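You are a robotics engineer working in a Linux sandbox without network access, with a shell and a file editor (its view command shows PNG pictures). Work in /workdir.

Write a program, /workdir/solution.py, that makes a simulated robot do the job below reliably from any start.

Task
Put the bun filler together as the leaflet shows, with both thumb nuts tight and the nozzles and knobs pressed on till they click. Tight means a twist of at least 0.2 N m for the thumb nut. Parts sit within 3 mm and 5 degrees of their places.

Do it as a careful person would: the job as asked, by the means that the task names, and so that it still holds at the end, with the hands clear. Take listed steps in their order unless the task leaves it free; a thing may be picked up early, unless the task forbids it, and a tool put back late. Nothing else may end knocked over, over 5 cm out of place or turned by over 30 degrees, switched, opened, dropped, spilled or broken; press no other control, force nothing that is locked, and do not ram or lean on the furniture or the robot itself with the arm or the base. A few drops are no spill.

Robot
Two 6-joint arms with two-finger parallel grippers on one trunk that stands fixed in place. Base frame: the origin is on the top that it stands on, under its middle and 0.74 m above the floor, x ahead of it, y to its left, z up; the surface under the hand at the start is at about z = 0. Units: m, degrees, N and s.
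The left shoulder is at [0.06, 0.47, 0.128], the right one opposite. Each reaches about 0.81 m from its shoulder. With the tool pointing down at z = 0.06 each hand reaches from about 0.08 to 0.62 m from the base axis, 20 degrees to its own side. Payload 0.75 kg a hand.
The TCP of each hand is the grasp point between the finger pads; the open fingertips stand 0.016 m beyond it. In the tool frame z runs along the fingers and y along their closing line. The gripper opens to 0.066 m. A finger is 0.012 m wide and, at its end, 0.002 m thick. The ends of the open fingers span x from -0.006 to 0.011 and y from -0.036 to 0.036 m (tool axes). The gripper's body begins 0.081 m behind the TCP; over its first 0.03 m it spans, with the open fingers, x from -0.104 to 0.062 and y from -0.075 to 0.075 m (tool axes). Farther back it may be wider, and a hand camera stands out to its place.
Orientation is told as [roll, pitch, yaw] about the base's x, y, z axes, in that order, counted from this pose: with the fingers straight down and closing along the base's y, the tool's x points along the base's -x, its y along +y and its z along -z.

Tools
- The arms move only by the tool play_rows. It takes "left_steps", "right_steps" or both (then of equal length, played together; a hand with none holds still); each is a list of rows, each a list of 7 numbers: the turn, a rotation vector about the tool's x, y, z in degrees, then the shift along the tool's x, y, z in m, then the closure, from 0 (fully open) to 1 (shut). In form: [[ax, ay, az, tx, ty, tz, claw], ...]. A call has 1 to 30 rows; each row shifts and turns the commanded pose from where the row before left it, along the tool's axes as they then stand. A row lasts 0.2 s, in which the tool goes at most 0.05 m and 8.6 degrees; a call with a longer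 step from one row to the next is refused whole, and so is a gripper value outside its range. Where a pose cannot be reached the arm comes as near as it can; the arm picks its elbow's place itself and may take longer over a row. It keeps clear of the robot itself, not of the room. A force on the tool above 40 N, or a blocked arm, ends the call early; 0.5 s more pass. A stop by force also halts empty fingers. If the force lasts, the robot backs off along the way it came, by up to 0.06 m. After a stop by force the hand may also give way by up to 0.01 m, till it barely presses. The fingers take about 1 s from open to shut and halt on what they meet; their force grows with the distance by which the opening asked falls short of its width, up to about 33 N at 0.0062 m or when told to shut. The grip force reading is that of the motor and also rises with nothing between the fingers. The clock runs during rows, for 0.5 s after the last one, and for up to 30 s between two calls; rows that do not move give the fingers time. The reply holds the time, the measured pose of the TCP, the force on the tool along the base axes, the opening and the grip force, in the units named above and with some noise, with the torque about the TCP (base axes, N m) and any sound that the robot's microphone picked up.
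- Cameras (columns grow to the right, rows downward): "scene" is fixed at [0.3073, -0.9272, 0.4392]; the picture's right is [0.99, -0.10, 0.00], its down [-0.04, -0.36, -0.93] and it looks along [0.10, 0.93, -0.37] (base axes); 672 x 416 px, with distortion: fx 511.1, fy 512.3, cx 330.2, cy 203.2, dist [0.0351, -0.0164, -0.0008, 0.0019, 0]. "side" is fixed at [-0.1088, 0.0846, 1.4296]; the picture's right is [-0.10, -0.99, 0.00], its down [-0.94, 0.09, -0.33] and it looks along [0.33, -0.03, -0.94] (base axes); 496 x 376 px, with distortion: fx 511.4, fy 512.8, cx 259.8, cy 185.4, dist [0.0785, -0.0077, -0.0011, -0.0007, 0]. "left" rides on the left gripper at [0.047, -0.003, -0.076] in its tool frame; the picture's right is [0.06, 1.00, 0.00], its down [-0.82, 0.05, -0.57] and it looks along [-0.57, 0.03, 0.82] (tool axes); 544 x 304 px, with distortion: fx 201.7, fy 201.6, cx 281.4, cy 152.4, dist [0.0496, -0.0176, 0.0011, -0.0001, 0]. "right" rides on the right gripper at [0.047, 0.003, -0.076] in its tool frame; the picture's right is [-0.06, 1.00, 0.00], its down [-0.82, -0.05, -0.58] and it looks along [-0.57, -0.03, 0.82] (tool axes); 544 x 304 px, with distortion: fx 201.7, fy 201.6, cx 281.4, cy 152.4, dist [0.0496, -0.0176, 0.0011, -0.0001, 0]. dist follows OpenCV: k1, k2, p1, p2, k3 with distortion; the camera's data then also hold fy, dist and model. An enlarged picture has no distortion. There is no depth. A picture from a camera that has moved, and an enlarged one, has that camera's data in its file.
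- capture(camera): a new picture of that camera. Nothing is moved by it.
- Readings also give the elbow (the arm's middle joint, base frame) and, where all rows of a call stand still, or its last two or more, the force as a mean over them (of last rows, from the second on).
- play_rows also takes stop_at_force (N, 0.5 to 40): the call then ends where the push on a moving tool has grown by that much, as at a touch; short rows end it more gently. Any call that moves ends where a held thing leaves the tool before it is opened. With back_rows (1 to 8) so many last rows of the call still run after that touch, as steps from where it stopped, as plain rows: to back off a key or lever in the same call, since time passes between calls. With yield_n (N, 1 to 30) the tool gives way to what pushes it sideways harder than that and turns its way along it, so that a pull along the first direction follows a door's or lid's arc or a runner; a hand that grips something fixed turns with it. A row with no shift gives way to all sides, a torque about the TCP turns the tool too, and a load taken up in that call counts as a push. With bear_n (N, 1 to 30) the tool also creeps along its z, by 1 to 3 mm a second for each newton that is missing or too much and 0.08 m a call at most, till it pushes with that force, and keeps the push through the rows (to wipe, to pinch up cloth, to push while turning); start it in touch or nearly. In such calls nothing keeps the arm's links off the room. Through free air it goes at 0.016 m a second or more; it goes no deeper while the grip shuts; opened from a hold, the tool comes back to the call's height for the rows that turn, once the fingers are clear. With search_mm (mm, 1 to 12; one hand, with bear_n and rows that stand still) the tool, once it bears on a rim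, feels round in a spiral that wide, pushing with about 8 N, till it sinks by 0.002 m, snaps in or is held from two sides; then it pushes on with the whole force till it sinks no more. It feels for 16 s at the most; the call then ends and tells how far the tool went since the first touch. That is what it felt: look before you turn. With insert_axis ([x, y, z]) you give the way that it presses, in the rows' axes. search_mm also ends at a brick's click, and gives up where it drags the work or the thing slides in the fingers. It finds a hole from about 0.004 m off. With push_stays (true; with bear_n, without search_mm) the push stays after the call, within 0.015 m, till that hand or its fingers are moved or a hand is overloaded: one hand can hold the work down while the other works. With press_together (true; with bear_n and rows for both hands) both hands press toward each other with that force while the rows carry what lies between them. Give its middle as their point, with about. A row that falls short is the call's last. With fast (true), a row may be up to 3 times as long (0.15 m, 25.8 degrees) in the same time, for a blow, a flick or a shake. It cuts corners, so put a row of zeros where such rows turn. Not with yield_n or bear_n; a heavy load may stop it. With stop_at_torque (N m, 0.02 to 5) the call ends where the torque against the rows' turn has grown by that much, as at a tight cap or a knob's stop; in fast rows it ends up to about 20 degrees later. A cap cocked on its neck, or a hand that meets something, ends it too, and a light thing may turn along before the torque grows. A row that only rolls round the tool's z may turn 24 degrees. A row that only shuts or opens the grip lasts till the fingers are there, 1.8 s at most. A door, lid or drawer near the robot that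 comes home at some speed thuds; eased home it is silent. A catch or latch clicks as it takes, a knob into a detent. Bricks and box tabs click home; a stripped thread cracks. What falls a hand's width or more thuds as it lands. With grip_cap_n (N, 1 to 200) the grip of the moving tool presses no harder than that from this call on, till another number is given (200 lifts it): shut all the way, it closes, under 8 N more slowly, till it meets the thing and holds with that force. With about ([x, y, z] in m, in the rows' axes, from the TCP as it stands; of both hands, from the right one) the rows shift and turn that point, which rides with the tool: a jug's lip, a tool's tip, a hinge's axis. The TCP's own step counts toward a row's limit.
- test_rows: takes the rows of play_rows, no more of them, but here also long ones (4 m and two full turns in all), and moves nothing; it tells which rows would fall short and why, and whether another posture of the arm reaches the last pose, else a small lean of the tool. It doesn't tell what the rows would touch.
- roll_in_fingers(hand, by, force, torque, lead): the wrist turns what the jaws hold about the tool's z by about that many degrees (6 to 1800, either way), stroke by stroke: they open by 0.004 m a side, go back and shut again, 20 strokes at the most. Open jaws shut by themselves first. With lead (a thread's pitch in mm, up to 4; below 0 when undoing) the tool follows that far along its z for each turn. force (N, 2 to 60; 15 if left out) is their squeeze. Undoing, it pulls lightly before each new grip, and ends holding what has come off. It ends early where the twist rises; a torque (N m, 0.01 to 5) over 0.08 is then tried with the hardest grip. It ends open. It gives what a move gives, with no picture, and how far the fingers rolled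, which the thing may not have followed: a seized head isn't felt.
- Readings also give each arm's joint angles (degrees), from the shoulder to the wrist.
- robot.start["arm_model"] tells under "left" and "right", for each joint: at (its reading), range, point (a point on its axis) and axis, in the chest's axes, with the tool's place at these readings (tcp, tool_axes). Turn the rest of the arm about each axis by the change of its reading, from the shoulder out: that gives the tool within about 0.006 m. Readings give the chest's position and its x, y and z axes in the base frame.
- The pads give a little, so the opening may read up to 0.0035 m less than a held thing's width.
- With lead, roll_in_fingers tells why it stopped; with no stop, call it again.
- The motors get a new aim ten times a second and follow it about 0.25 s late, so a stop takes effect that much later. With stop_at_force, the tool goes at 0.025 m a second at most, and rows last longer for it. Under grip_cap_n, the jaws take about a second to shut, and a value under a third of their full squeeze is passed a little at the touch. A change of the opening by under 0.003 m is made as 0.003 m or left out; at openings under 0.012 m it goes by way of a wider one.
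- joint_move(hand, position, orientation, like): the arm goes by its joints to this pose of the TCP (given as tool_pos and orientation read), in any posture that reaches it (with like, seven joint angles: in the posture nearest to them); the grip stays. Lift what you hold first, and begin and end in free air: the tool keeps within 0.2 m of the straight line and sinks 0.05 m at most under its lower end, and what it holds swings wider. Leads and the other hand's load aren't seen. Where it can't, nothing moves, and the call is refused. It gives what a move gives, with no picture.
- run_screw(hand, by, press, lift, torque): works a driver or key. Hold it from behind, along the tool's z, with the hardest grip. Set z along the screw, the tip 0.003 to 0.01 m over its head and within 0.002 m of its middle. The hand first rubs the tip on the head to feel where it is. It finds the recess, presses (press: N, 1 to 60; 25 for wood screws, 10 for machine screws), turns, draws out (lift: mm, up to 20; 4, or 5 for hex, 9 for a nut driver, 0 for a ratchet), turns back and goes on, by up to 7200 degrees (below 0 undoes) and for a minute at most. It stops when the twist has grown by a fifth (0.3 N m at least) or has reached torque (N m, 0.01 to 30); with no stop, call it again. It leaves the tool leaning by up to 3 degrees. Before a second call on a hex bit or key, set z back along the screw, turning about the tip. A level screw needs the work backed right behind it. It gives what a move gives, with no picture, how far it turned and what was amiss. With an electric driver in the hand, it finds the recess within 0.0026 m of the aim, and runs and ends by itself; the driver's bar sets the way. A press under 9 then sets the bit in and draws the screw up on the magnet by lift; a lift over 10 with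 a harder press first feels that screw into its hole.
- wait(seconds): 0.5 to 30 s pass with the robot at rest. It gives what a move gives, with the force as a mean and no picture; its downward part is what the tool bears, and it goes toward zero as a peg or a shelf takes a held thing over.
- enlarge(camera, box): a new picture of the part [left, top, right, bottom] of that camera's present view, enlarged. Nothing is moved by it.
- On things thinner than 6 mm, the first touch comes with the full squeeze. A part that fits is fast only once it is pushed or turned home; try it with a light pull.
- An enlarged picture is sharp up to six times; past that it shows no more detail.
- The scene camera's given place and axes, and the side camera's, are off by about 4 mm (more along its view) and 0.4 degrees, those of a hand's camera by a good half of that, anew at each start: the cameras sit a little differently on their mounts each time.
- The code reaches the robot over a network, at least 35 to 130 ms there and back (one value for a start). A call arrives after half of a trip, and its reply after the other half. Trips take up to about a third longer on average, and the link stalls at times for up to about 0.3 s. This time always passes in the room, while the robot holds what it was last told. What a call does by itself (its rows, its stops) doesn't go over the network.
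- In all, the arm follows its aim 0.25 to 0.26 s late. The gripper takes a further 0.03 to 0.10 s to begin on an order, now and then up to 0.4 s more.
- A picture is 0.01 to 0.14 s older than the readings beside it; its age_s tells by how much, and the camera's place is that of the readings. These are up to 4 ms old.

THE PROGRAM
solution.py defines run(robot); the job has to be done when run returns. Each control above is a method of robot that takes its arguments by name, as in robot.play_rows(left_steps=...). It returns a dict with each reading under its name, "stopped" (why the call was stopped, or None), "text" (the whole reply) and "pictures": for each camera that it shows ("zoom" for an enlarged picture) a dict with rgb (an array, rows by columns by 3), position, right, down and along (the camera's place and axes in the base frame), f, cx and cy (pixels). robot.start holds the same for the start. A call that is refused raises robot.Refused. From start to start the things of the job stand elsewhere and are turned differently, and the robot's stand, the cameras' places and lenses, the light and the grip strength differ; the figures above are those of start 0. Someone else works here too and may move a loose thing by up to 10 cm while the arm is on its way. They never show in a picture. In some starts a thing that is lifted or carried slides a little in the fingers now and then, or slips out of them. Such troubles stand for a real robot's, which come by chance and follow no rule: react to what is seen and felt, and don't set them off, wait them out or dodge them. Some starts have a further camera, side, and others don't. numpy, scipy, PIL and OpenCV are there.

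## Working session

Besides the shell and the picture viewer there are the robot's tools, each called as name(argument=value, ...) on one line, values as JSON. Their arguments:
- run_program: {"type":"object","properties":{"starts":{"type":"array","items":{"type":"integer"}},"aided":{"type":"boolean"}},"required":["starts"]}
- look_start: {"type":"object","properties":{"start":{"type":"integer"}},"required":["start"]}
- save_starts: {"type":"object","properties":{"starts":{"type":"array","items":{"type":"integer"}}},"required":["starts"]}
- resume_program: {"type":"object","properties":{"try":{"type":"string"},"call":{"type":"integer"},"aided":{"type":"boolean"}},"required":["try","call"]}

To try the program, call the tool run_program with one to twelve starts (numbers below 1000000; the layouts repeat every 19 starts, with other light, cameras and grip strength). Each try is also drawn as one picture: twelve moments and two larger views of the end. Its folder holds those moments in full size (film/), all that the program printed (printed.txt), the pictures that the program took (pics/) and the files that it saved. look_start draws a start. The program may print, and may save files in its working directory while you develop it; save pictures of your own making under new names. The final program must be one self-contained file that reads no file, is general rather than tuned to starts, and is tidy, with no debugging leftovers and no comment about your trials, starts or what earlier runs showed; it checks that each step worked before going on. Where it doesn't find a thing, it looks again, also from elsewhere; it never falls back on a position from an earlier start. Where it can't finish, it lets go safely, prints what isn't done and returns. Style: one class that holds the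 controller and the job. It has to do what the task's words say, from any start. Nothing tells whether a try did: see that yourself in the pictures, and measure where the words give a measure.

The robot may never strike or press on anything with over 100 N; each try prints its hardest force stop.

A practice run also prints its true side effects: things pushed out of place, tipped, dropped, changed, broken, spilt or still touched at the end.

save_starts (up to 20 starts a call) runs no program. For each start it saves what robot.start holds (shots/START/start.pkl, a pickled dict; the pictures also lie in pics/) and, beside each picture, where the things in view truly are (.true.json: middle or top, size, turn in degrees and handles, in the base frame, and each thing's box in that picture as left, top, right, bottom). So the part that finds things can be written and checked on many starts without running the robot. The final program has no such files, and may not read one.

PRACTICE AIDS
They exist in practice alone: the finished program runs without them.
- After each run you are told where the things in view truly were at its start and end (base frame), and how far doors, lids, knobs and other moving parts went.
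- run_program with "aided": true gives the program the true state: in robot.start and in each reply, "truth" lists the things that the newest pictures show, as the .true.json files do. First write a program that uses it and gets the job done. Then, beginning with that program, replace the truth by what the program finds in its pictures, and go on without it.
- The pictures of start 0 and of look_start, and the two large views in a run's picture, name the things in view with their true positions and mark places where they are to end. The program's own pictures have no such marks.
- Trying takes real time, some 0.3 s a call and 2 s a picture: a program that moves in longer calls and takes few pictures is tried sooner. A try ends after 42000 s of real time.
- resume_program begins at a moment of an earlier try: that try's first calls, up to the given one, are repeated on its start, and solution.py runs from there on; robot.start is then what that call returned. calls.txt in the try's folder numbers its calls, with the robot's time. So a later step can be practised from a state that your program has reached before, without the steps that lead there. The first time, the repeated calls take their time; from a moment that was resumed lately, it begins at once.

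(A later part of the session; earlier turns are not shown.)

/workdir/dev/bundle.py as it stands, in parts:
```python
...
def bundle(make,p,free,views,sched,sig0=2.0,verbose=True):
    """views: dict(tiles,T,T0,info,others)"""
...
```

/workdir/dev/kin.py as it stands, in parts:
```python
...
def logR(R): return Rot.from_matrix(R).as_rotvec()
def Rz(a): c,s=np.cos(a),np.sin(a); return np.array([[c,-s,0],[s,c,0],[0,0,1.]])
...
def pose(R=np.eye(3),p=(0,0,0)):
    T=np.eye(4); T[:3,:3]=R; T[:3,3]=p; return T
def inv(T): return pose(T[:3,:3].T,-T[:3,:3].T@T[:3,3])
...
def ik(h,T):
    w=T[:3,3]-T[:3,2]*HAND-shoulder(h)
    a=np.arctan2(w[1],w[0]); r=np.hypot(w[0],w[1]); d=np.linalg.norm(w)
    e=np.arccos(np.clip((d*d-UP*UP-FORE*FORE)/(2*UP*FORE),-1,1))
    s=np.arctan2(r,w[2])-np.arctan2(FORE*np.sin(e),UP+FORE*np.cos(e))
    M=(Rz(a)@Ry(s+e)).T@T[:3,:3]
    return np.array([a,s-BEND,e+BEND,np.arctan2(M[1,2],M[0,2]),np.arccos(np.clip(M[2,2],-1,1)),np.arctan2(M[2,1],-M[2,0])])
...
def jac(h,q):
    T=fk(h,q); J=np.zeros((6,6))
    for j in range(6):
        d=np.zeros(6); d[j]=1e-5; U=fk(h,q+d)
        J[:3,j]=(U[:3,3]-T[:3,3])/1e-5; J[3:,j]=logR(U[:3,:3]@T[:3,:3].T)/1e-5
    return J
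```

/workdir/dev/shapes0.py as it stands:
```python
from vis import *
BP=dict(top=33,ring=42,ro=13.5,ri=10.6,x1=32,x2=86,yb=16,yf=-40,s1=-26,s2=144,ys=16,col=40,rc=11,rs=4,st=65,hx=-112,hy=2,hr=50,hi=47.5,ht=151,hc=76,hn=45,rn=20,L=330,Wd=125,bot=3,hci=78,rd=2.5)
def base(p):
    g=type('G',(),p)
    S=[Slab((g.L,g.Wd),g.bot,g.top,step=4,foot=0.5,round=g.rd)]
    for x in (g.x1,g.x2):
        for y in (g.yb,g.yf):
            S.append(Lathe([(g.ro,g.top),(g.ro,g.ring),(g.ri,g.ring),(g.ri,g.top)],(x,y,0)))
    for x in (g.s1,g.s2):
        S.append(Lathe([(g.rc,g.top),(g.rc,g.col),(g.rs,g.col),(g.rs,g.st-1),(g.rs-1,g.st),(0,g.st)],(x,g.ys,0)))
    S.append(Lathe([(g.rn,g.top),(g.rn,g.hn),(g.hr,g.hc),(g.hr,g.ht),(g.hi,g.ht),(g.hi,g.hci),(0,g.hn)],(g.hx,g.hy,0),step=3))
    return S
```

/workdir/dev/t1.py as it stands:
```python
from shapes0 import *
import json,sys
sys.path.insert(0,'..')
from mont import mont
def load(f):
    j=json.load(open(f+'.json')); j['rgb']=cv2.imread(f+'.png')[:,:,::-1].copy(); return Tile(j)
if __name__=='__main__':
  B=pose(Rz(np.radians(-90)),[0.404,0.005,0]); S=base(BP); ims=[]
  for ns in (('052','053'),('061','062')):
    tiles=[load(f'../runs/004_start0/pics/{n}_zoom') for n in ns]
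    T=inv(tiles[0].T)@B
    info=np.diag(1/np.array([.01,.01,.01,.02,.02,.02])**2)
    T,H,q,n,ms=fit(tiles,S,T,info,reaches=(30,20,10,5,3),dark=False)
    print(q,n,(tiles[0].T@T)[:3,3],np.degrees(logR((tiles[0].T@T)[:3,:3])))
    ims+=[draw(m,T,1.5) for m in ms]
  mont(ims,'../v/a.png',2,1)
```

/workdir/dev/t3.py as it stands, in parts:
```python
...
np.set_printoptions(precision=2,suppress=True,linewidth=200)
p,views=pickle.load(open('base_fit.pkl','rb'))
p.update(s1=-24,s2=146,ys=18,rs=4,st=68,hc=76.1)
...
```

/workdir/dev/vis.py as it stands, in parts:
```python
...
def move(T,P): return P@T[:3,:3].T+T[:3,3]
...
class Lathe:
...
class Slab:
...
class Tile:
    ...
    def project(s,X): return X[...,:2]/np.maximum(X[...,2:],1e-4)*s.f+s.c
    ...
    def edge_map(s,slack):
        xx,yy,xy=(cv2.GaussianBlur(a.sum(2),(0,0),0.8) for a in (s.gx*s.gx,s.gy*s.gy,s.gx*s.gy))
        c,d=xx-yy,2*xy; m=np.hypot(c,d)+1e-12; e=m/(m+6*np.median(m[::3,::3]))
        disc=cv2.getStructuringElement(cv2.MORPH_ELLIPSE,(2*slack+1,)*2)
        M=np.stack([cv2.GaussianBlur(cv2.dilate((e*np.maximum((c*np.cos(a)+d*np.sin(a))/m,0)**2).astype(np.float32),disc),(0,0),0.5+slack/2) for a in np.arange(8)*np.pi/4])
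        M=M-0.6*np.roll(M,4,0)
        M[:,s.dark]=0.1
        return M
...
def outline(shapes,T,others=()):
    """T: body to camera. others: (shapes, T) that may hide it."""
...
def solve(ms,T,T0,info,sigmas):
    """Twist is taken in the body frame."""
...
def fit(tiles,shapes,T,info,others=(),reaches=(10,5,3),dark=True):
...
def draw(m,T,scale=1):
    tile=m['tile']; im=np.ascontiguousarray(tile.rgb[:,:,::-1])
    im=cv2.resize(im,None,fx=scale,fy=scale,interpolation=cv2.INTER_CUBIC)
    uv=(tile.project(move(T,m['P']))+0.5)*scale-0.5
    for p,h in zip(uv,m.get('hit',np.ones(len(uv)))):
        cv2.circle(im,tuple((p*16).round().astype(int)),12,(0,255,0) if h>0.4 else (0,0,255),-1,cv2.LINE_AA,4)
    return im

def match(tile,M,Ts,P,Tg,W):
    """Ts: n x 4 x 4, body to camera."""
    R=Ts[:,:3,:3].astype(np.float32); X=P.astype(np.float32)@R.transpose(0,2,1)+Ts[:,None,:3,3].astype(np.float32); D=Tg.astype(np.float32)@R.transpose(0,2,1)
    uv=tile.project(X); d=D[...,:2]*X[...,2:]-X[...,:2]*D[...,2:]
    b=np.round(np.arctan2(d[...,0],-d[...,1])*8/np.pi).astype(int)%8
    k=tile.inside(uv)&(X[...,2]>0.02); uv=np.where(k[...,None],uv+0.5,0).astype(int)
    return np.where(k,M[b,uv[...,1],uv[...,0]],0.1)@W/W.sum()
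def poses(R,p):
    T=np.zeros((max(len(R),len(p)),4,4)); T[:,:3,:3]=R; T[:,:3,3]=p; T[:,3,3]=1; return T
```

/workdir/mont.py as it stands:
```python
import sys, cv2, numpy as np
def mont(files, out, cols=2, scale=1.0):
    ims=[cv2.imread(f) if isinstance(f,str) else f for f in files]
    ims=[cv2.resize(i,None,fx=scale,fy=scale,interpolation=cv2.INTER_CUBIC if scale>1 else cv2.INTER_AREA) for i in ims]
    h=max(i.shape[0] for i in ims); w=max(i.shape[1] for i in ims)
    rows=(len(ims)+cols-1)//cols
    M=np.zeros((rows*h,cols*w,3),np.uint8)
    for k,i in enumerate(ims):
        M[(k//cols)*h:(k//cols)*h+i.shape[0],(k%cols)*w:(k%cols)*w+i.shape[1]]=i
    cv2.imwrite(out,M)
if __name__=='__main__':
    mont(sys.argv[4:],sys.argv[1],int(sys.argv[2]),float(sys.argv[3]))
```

View /workdir/v/a.png

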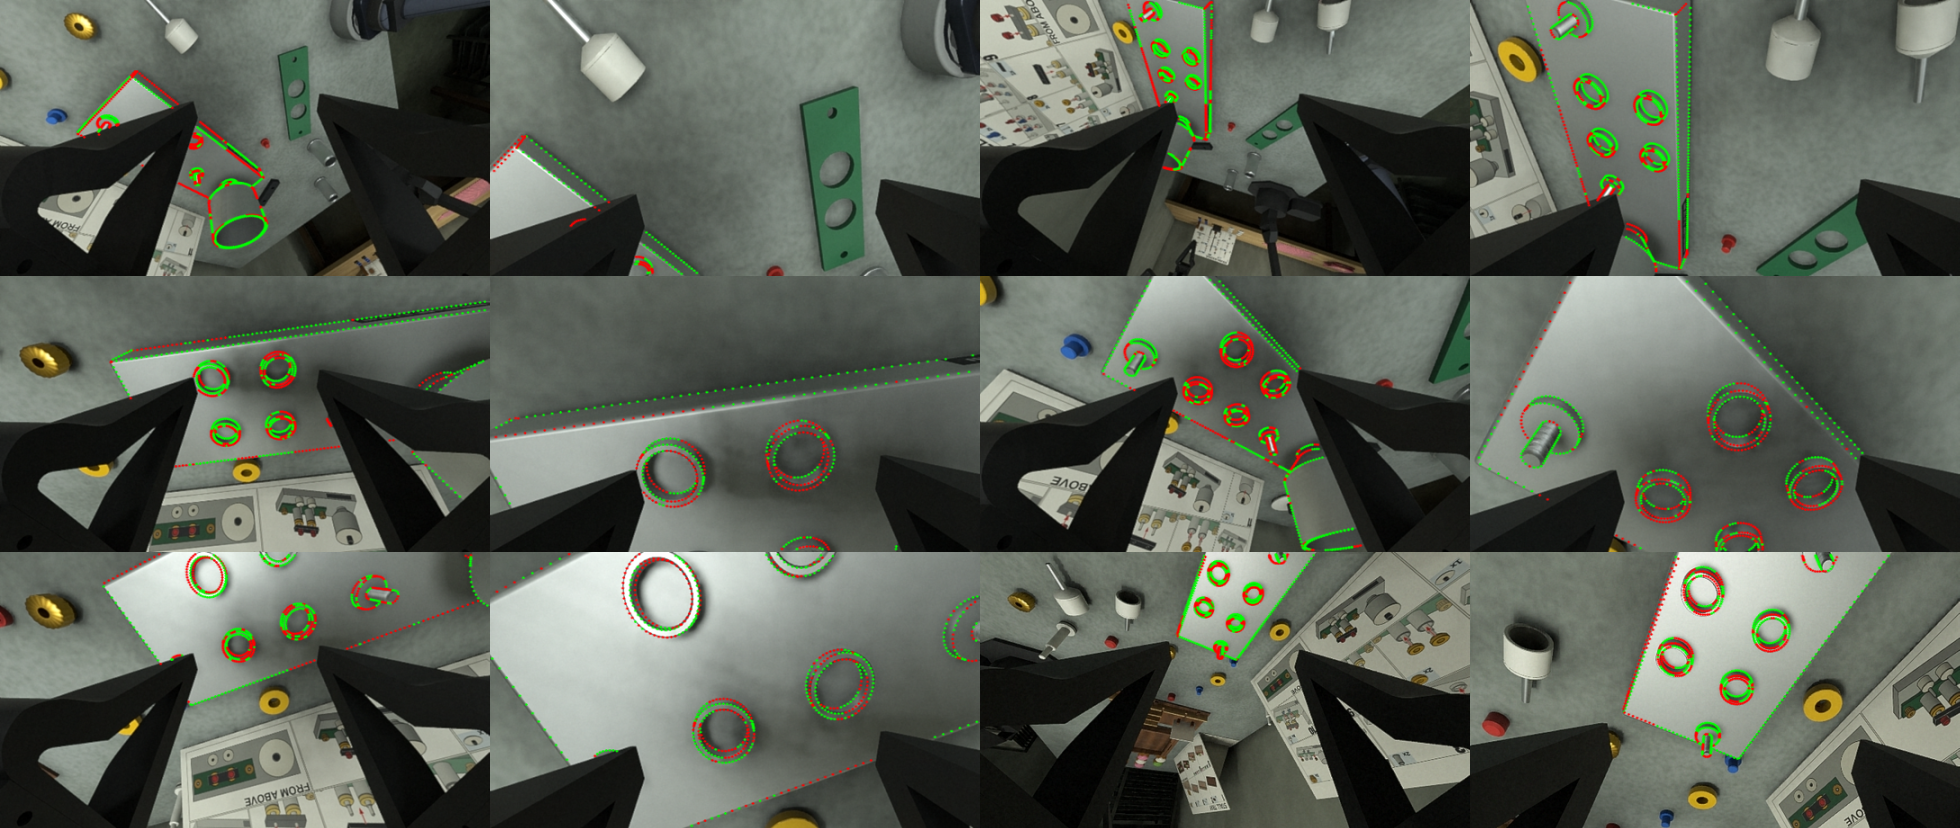

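```bash
cd /workdir/dev; cat > t4.py <<'EOF'
from shapes0 import *
from bundle import *
from t1 import load, mont
import pickle,time
p,views,out=pickle.load(open('base_fit2.pkl','rb'))
Ls={st:pickle.load(open(f'../runs/006_start{st}/log.pkl','rb')) for st in (0,19,3)}
V=[]
for o in out:
    if o['n']>1000 and (o['i']>=14 and o['i']<22 or o['i']%3==0):
        V.append(dict(tiles=[Tile(x) for x in Ls[o['st']][o['i']]['P']][1:],T=o['T'],T0=o['T'],info=np.diag(1/np.array([.004,.004,.004,.02,.02,.02])**2),o=o))
print(len(V))
free=[k for k in BP if k not in('L','ht')]
p=bundle(base,p,free,views+V,[(5,2)]*2+[(4,1.2)]*3+[(3,0.8)]*4)
pickle.dump(p,open('base_p.pkl','wb'))
ims=[]
for v in V:
    if (v['o']['st'],v['o']['i']) in ((0,18),(19,18),(3,16),(0,20)):
        ims+=[draw(v['ms'][0],v['T'],1.8), cv2.resize(cv2.convertScaleAbs(v['tiles'][0].rgb[:,:,::-1],alpha=1.6),None,fx=1.8,fy=1.8,interpolation=cv2.INTER_CUBIC)]
mont(ims,'../v/a.png',2,1)
EOF
python3 t4.py
```

```text
39
q 0.558 top=35.87(0.14) ring=43.57(0.13) ro=13.44(0.02) ri=11.05(0.02) x1=34.17(0.09) x2=88.25(0.08) yb=17.65(0.06) yf=-38.61(0.05) s1=-24.14(0.12) s2=146.55(0.08) ys=17.66(0.07) col=43.03(0.15) rc=11.51(0.03) rs=3.95(0.02) st=67.71(0.17) hx=-111.62(0.20) hy=5.61(0.11) hr=50.19(0.06) hi=47.64(0.08) hc=75.88(0.16) hn=43.94(0.27) rn=20.09(0.21) Wd=124.90(0.15) bot=3.87(0.28) hci=77.76(0.58) rd=2.87(0.27)
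```

View /workdir/v/a.png

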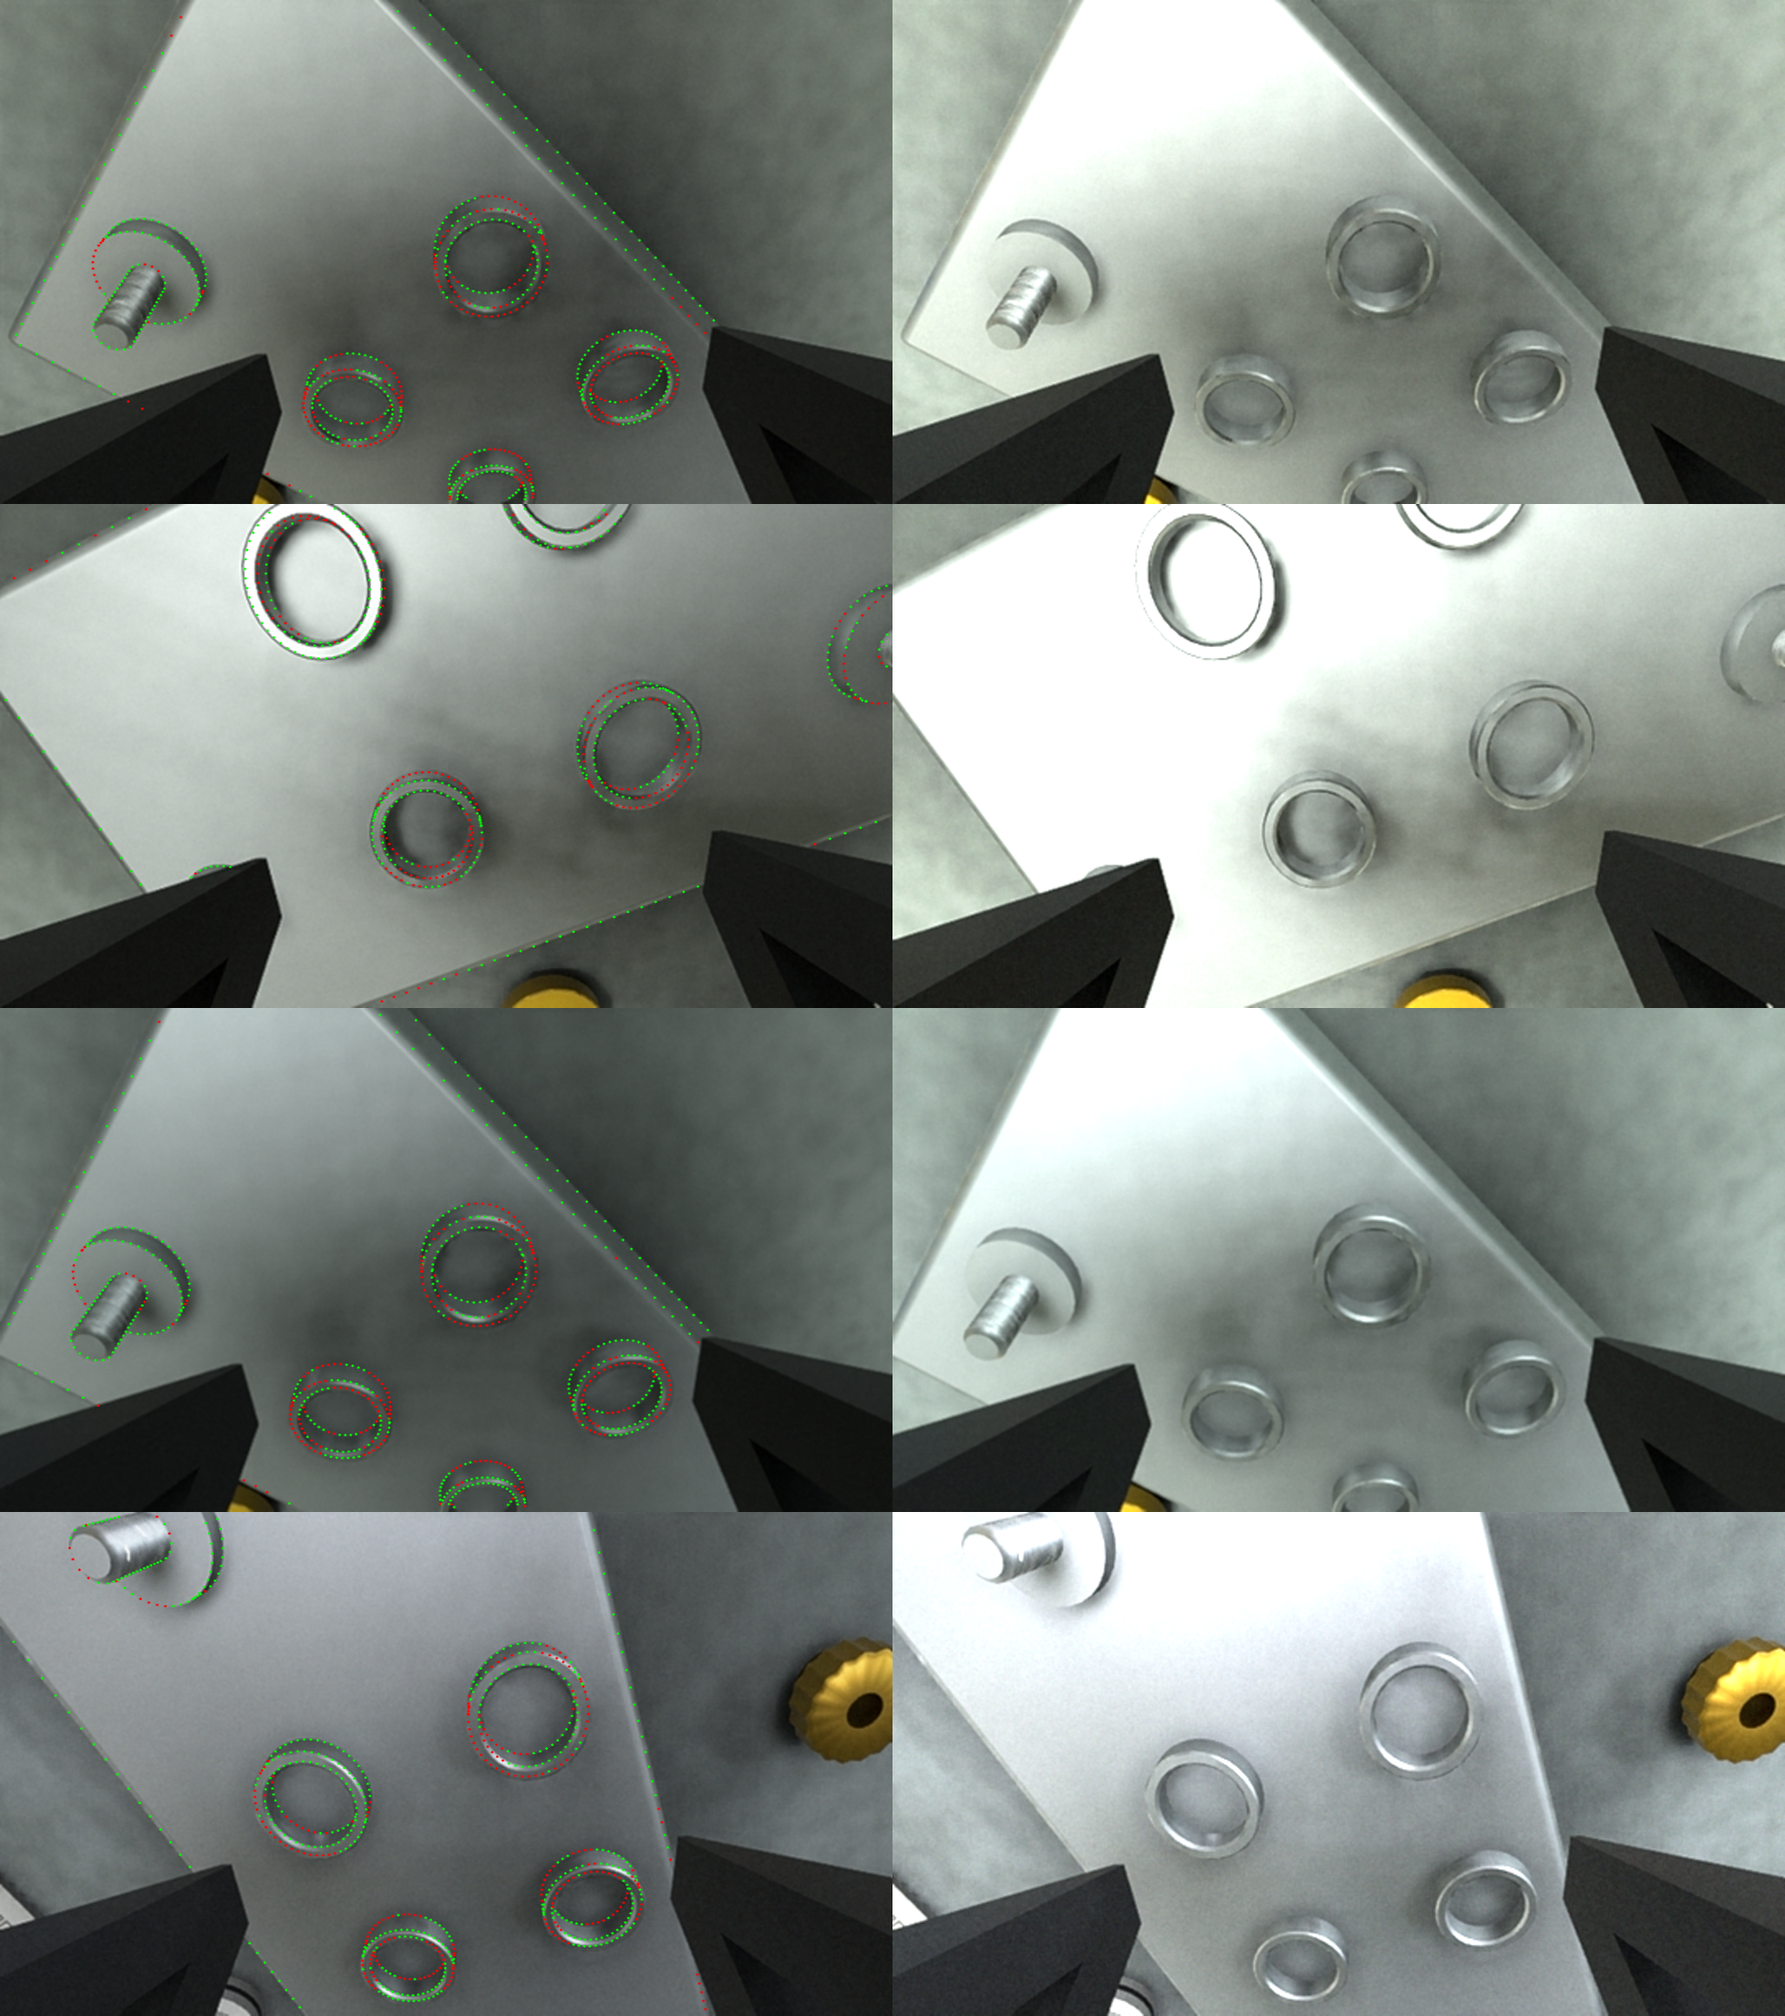

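```bash
cd /workdir/dev; cat > shapes1.py <<'EOF'
from vis import *
def ring(x,y): return Lathe([(13.5,36),(13.5,43.5),(13,44),(11.3,44),(10.8,43.5),(10.8,36)],(x,y,0))
BASE=[Slab((330,125),4,36,step=4,foot=0.8,round=3)]+[Lathe([(13.45,36),(13.45,43.75),(11,43.75),(11,36)],(x,y,0)) for x in (34,88) for y in (17.5,-38.5)]
BASE+=[Lathe([(11.5,36),(11.5,43),(3.95,43),(3.95,67),(3,68),(0,68)],(x,17.5,0)) for x in (-24,146)]
BASE+=[Lathe([(20,36),(20,44),(50,76),(50,151),(47.5,151),(47.5,78),(0,44)],(-112,5.5,0),step=3)]
EOF
cat > t5.py <<'EOF'
from shapes1 import *
import pickle
p,views,out=pickle.load(open('base_fit2.pkl','rb'))
Ls={st:pickle.load(open(f'../runs/006_start{st}/log.pkl','rb')) for st in (0,19,3)}
for o in out:
    l=Ls[o['st']][o['i']]
    tiles=[Tile(x) for x in l['P']]
    T,H,q,n,ms=fit(tiles,BASE,o['T'],np.diag(1/np.array([.01,.01,.01,.05,.05,.05])**2),reaches=(5,4,3,3))
    o.update(T=T,H=H,q=q,n=n,r=l['r'])
pickle.dump(out,open('obs.pkl','wb'))
EOF
python3 t5.py; cat > t6.py <<'EOF'
from vis import *
import pickle,sys
np.set_printoptions(precision=2,suppress=True,linewidth=220)
out=pickle.load(open('obs.pkl','rb'))
def skew(v): return np.array([[0,-v[2],v[1]],[v[2],0,-v[0]],[-v[1],v[0],0]])
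def shift(p): # twist about origin p -> at 0
    A=np.eye(6); A[:3,3:]=skew(p); return A
for st in (0,19,3):
  for h in ('right','left'):
    O=[o for o in out if o['st']==st and o['h']==h]
    rows=[]
    for o in O:
        Ct=o['B']@inv(o['T']); Tr=o['Tr']; Tt=Ct@inv(o['Cr'])@Tr
        q=ik(h,Tr); 
        if q[2]<np.radians(15): continue
        e=np.r_[Tt[:3,3]-Tr[:3,3],logR(Tt[:3,:3]@Tr[:3,:3].T)]
        J=jac(h,q); R=Tr[:3,:3]; RB=o['B'][:3,:3]
        A=shift(o['B'][:3,3]-Tr[:3,3])@np.kron(np.eye(2),RB)
        C=A@np.linalg.inv(o['H']+np.eye(6))@A.T*2+np.diag([.0003]*3+[.001]*3)**2
        Jp=J*np.array([1,1,1,0,0,0])[:,None]; Jr=J-Jp
        F=np.c_[Jp,Jr,np.kron(np.eye(2),R),A[:,[0,1,5]]]
        rows.append((e,F,C,q,ik(h,o['cmd']),J,o))
    s0=np.r_[[.02]*6,[.06]*6,[.003]*3,[.005]*3,.0005,.0005,.005]
    w=np.ones(len(rows))
    for it in range(8):
        H=np.diag(1/s0**2); b=0
        for (e,F,C,*_),wi in zip(rows,w): Ci=np.linalg.inv(C)*wi; H=H+F.T@Ci@F; b=b+F.T@Ci@e
        x=np.linalg.solve(H,b)
        m=np.array([(e-F@x)@np.linalg.solve(C,e-F@x) for e,F,C,*_ in rows]); w=1/(1+m/20)
    print(st,h,'pos',np.degrees(x[:6]),'rot',np.degrees(x[6:12]),'cam',x[12:15]*1000,np.degrees(x[15:18]))
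    Rs=np.array([np.r_[(e-F@x)[:3]*1000,np.degrees((e-F@x)[3:])] for e,F,*_ in rows]); print('   med abs res',np.median(np.abs(Rs),0),'chi',np.median(m))
    if (st,h)==(0,'right'):
        for (e,F,C,q,qc,J,o),mi in zip(rows,m):
            r=e-F@x; A=Rz(q[0]).T
            print(o['i'],'res',A@r[:3]*1000,np.degrees(A@r[3:]),'sd',np.sqrt(np.diag(C))*[1e3,1e3,1e3,57,57,57],'lag',np.degrees(q-qc),'%.0f'%mi)
EOF
python3 t6.py
```

```text
0 right pos [-0.95 -0.05 -0.11  3.31 -0.5   0.  ] rot [-0.83 -0.05 -0.05  3.14 -1.62  2.05] cam [-0.4  -1.54 -2.71] [-0.22 -0.05  0.01]
   med abs res [0.72 0.43 0.91 0.17 0.24 0.09] chi 8.733353299597638
0 res [-0.53  1.34  1.36] [ 0.01  0.24 -0.  ] sd [1.39 1.53 1.38 0.29 0.33 0.2 ] lag [ 0.23 -0.31  0.72 -0.42  0.41  0.64] 16
1 res [ 0.68 -1.6  -0.6 ] [ 0.25 -0.1   0.14] sd [0.79 0.53 0.74 0.15 0.19 0.1 ] lag [ 0.21  1.86 -0.17 -0.22  0.53  0.42] 9
2 res [-0.58  2.66  1.44] [-0.63 -0.04 -0.24] sd [0.79 0.66 0.66 0.17 0.19 0.09] lag [-0.01  0.21  0.49 -0.17  0.07 -0.06] 20
3 res [ 0.13 -0.71  1.49] [0.23 0.12 0.05] sd [0.99 0.76 1.14 0.19 0.21 0.13] lag [ 0.    1.49  0.16 -0.24  0.14  0.45] 5
4 res [ 0.52 -1.68 -0.46] [0.36 0.07 0.13] sd [1.19 0.78 1.22 0.2  0.24 0.15] lag [ 0.26  0.74  0.32 -0.02 -0.44 -0.06] 3
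5 res [-1.38  1.12 -1.47] [-0.23 -0.54 -0.18] sd [0.95 0.61 0.81 0.2  0.23 0.13] lag [ 0.12  0.05  0.55 -0.35  0.07 -0.31] 9
6 res [0.54 1.12 2.72] [ 0.05  0.6  -0.05] sd [1.18 1.18 1.58 0.26 0.3  0.22] lag [-0.05  2.07 -0.03 -0.14 -0.44 -0.06] 9
7 res [-0.97 -0.04  0.87] [ 0.06 -0.31 -0.  ] sd [0.44 0.5  0.38 0.14 0.13 0.08] lag [ 0.09  0.52  0.38  0.15 -0.09 -0.1 ] 9
8 res [ 1.54 -2.08  1.21] [0.24 0.38 0.08] sd [0.86 0.63 0.74 0.2  0.22 0.1 ] lag [ 0.07  2.87 -0.43 -0.24  0.5   0.13] 22
9 res [3.21 1.94 7.34] [ 0.13  1.23 -0.46] sd [1.68 1.82 2.01 0.33 0.41 0.26] lag [-0.02  1.31  0.48 -0.34 -0.03  0.16] 15
10 res [-0.35  0.48  1.03] [ 0.07 -0.12  0.11] sd [0.6  0.73 0.67 0.14 0.2  0.13] lag [-0.18  0.4   0.53  0.24  0.37 -0.04] 9
11 res [-0.44  1.59 -0.31] [-0.3  -0.1   0.04] sd [0.83 0.94 0.93 0.19 0.28 0.17] lag [ 0.54  2.46 -0.12 -0.47 -0.06  0.43] 7
12 res [-0.09 -1.37 -0.57] [ 0.27 -0.01  0.1 ] sd [1.11 0.8  1.05 0.18 0.24 0.15] lag [ 0.42  1.51  0.3   0.02 -0.19  0.56] 3
13 res [0.62 0.88 1.  ] [-0.05  0.13 -0.1 ] sd [0.58 0.73 0.63 0.14 0.17 0.12] lag [ 0.05  0.09  0.55  0.21  0.48 -0.17] 7
14 res [ 0.24 -0.23 -1.02] [ 0.08  0.05 -0.02] sd [0.39 0.37 0.33 0.16 0.19 0.07] lag [ 0.19 -0.44  1.39 -0.12 -0.48  0.08] 10
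15 res [-0.54 -0.15 -0.25] [ 0.1  -0.16  0.07] sd [0.38 0.38 0.38 0.17 0.18 0.09] lag [ 0.03  2.63  0.17 -0.12 -0.03  0.26] 3
16 res [ 0.36 -0.64  0.69] [ 0.29  0.45 -0.08] sd [0.37 0.33 0.38 0.13 0.16 0.08] lag [ 0.06  2.09  0.41 -0.11  0.06  0.23] 19
17 res [-1.24  1.76  0.96] [-0.74 -0.31 -0.36] sd [0.46 0.37 0.5  0.17 0.21 0.11] lag [-0.09  1.75  0.75 -0.19 -0.28  0.31] 44
18 res [ 0.09  0.52 -0.32] [-0.27  0.02 -0.14] sd [0.41 0.34 0.37 0.11 0.18 0.1 ] lag [-0.1   0.02  0.93 -0.12 -0.19 -0.03] 5
19 res [ 0.16  0.24 -0.61] [-0.18 -0.17 -0.02] sd [0.37 0.34 0.35 0.14 0.2  0.09] lag [-0.15  0.05  1.1  -0.07 -0.43  0.22] 5
20 res [-0.31 -0.23 -0.66] [-0.07  0.01 -0.02] sd [0.47 0.38 0.34 0.15 0.26 0.08] lag [ 0.12  0.18  1.11  0.   -0.31 -0.26] 6
21 res [ 0.12 -0.91 -0.54] [ 0.27 -0.04  0.14] sd [0.37 0.34 0.39 0.14 0.19 0.09] lag [-0.25  2.02  0.69 -0.11 -0.3   0.02] 9
0 left pos [ 0.71 -0.37  0.46 -2.23 -0.69  0.  ] rot [ 0.46 -0.01 -0.01 -2.   -0.75 -2.86] cam [-3.03  0.73  0.91] [ 0.34 -0.05 -0.02]
   med abs res [1.05 0.67 0.67 0.13 0.23 0.08] chi 4.903291622944554
19 right pos [-0.82 -0.06 -0.09  3.23 -0.65  0.  ] rot [-0.61 -0.01 -0.01  3.25 -1.6   1.81] cam [-1.51  1.    0.31] [-0.21  0.12  0.01]
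   med abs res [0.77 0.46 0.78 0.17 0.2  0.1 ] chi 7.0493135845265
19 left pos [ 0.67 -0.33  0.36 -2.12 -1.04  0.  ] rot [ 0.54 -0.02 -0.02 -2.05 -0.66 -2.92] cam [-1.26  0.56  1.54] [ 0.1   0.09 -0.02]
   med abs res [0.88 0.37 0.81 0.11 0.19 0.12] chi 4.014640503552109
3 right pos [-0.62  0.22 -0.53  2.34  0.3   0.  ] rot [-0.13  0.    0.    2.03 -1.02  0.17] cam [-1.36  3.85 -1.24] [-0.07  0.17  0.  ]
   med abs res [0.41 0.22 0.51 0.08 0.16 0.05] chi 3.6846284694294558
3 left pos [ 0.78 -0.58  0.64 -3.41 -0.59  0.  ] rot [ 0.77  0.03  0.03 -2.41 -1.44  0.27] cam [ 4.24 -2.87 -8.22] [0.16 0.24 0.  ]
   med abs res [1.09 1.36 1.35 0.21 0.21 0.17] chi 26.56751064348888
```

```bash
cd /workdir/dev; cat > t7.py <<'EOF'
from bundle import *
from t1 import load, mont
import pickle
def G(p): return type('G',(),p)
def valve(p): g=G(p); return [Lathe([(0,0),(g.r1-.5,0),(g.r1,.5),(g.r1,g.h1),(g.r2,g.h1),(g.r2,g.h-g.c),(g.r2-g.c,g.h),(0,g.h)],step=1)]
def guide(p): g=G(p); return [Lathe([(g.ri,0),(g.r1,0),(g.r1,g.h1),(g.r2,g.h1),(g.r2,g.h),(g.ri,g.h),(g.ri,0)],step=1)]
def nut(p): g=G(p); return [Lathe([(g.ri,0),(g.r1,0),(g.r1,g.h1),(g.r2,g.h1),(g.r2,g.h2),(g.r3,g.h),(g.ri,g.h),(g.ri,0)],step=1,plain=(5,))]
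def knob(p): g=G(p); return [Lathe([(0,0),(g.r1,0),(g.r1,g.h1),(g.r2,g.h),(0,g.h)],step=1)]
def piston(p): g=G(p); return [Lathe([(0,0),(g.r1,0),(g.r1,g.h1),(g.r2,g.h1),(g.r2,g.h2),(g.r3,g.h2),(g.r3,g.h-1),(g.r3-1,g.h),(0,g.h)],step=1)]
def barrel(p): g=G(p); return [Lathe([(g.ri,0),(g.r1,0),(g.r1,g.h1),(g.r2,g.h1),(g.r2,g.h-1),(g.r2-1,g.h),(g.ri,g.h),(g.ri,0)],step=1)]
def nozzle(p): g=G(p); return [Lathe([(0,24),(g.ri,24),(g.ri,0),(g.r1,0),(g.r1,g.h1),(g.r2,g.h2),(g.r3,g.h2),(g.r4,g.h),(0,g.h)],step=1)]
def lid(p): g=G(p); return [Lathe([(0,0),(g.r1,0),(g.r1,g.h1),(g.r2,g.h1),(g.r2,g.h2),(g.r3,g.h2),(g.r4,g.h3),(g.r5,g.h),(0,g.h)],step=1)]
def plate(p): g=G(p); return [Slab((g.L,g.W),0,g.h,[(-g.a,0,g.ra),(g.a,0,g.ra),(-g.b,0,g.rb),(g.b,0,g.rb)])]
def bar(p): g=G(p); return [Slab((g.L,g.W),0,g.h,[(-g.a,0,g.ra),(g.a,0,g.ra)])]
_,views=pickle.load(open('base_fit.pkl','rb'))
tiles={n:load(f'../runs/004_start0/pics/0{n}_zoom') for n in range(52,66)}
B=pose(Rz(np.radians(-90)),[0.404,0.005,0])
def view(n,xy,R=np.eye(3),z=0):
    W=(views[0]['T'] if n<61 else views[1]['T'])@inv(B)
    T=inv(tiles[n].T)@pose(R,[*xy,z])
    T=W@pose(R,[*xy,z])
    return T
def start(make,p,n,xy,R=np.eye(3),z=0,rs=0.004):
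    t=tiles[n]; T=view(n,xy,R,z); t.dark[:]=False
    M=t.edge_map(3); E=outline(make(p),T); g=np.arange(-.012,.012,.0005)
    d=np.stack(np.meshgrid(g,g,[0]),-1).reshape(-1,3); Ts=poses(T[None,:3,:3],T[:3,3]+d)
    T=Ts[match(t,M,Ts,*(e[::2] for e in E)).argmax()]
    return dict(tiles=[t],T=T,T0=T,info=np.diag(1/np.array([.002]*3+[rs]*3)**2),dark=False)
def lying(yaw): return Rz(np.radians(yaw))@Ry(np.pi/2)
def ground(n,u,v,z):
    t=tiles[n]; C=inv(view(n,(0,0))); d=C[:3,:3]@[(u-t.c[0])/t.f,(v-t.c[1])/t.f,1]; return (C[:3,3]+d*(z-C[2,3])/d[2])
n1=ground(65,(849-645)/1.3,(640-488)/1.3,.018); n1b=ground(65,(1040-645)/1.3,(620-488)/1.3,.018); y1=np.degrees(np.arctan2(*(n1b-n1)[1::-1]))
n2=ground(65,(1065-645)/1.3,(821-488)/1.3,.018); n2b=ground(65,(902-645)/1.3,(914-488)/1.3,.018); y2=np.degrees(np.arctan2(*(n2b-n2)[1::-1]))
kn=ground(59,55,258,0.009)[:2]; print(n1,y1,n2,y2,kn)
jobs=[(valve,dict(r1=10,h1=8,r2=6,h=22,c=1),[(56,(.444,-.332)),(59,(.323,-.285))]),
(guide,dict(r1=14,h1=7,r2=18.5,h=16,ri=7.5),[(56,(.47,-.263))]),
(nut,dict(r1=10,h1=8,r2=14,h2=19.5,r3=8,h=22,ri=4.2),[(59,(.34,-.228))]),
(knob,dict(r1=11,h1=16,r2=7.5,h=19),[(59,kn),(65,kn)]),
(piston,dict(r1=14,h1=12,r2=7,h2=66,r3=4,h=88),[(55,(.638,-.284))]),
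(barrel,dict(r1=23,h1=7,r2=18,ri=14.3,h=70),[(54,(.245,.395))]),
(nozzle,dict(ri=14,r1=18,h1=28,r2=6,h2=36,r3=4,r4=3.2,h=68),[(65,n1[:2],lying(y1),.018,.03),(65,n2[:2],lying(y2),.018,.03),(60,n2[:2],lying(y2),.018,.03)]),
(lid,dict(r1=47,h1=7,r2=52,h2=11,r3=11,r4=12,h3=33,r5=10,h=36),[(58,(.585,.338))]),
(plate,dict(L=200,W=56,h=9,a=27,ra=19,b=85,rb=5),[(57,(.17,.075),Rz(np.radians(67)),0,.01),(63,(.17,.075),Rz(np.radians(67)),0,.01)]),
(bar,dict(L=100,W=26,h=14,a=27,ra=4.7),[(64,(.381,.266),Rz(np.radians(-153)),0,.01)])]
ims=[]
for make,p,vs in jobs:
    V=[start(make,p,*v) for v in vs]
    print(make.__name__,end=' ')
    p=bundle(make,p,list(p),V,[(8,3)]*3+[(6,2)]*4+[(4,1)]*6,sig0=1)
    for v in V[:3]:
        m=v['ms'][0]; uv=m['tile'].project(move(v['T'],m['P'])); lo,hi=uv.min(0)-8,uv.max(0)+8; sc=min(390/(hi-lo).max(),4)
        im=draw(m,v['T'],sc); lo=np.maximum(lo*sc,0).astype(int); ims.append(im[lo[1]:lo[1]+390,lo[0]:lo[0]+390])
mont(ims,'../v/a.png',5,1)
EOF
python3 t7.py
```

```text
[ 0.25731814 -0.13242617  0.018     ] -90.11752640150183 [ 0.18171836 -0.19975725  0.018     ] 113.10537540720932 [ 0.22972646 -0.26457495]
valve q 0.881 r1=9.81(0.06) h1=8.44(0.16) r2=5.87(0.07) h=22.38(0.52) c=0.82(0.63)
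guide q 0.939 r1=13.70(0.31) h1=6.05(0.32) r2=18.32(0.09) h=15.30(0.30) ri=7.53(0.13)
nut q 0.804 r1=10.09(0.19) h1=8.45(0.26) r2=13.66(0.09) h2=20.75(0.24) r3=8.00(1.00) h=21.84(0.28) ri=4.26(0.18)
knob q 0.913 r1=10.31(0.06) h1=14.71(0.21) r2=6.97(0.13) h=17.78(0.21)
piston q 0.812 r1=13.88(0.08) h1=12.81(0.17) r2=6.97(0.07) h2=64.96(0.33) r3=4.07(0.08) h=87.02(0.34)
barrel q 0.702 r1=23.22(0.23) h1=6.61(0.25) r2=18.46(0.12) ri=14.12(0.23) h=69.76(0.25)
nozzle q 0.678 ri=14.98(0.09) r1=17.62(0.06) h1=27.03(0.16) r2=5.88(0.55) h2=34.88(0.31) r3=3.39(0.20) r4=2.90(0.15) h=67.37(0.34)
lid q 0.689 r1=48.48(0.56) h1=7.74(0.37) r2=51.97(0.27) h2=11.13(0.34) r3=10.46(0.23) r4=11.89(0.20) h3=33.64(0.39) r5=9.82(0.32) h=35.82(0.35)
plate q 0.904 L=200.40(0.35) W=56.03(0.16) h=8.50(0.11) a=27.10(0.11) ra=19.54(0.08) b=85.18(0.22) rb=5.04(0.13)
bar q 0.814 L=100.03(0.53) W=25.46(0.23) h=13.51(0.76) a=27.07(0.26) ra=5.07(0.19)
```

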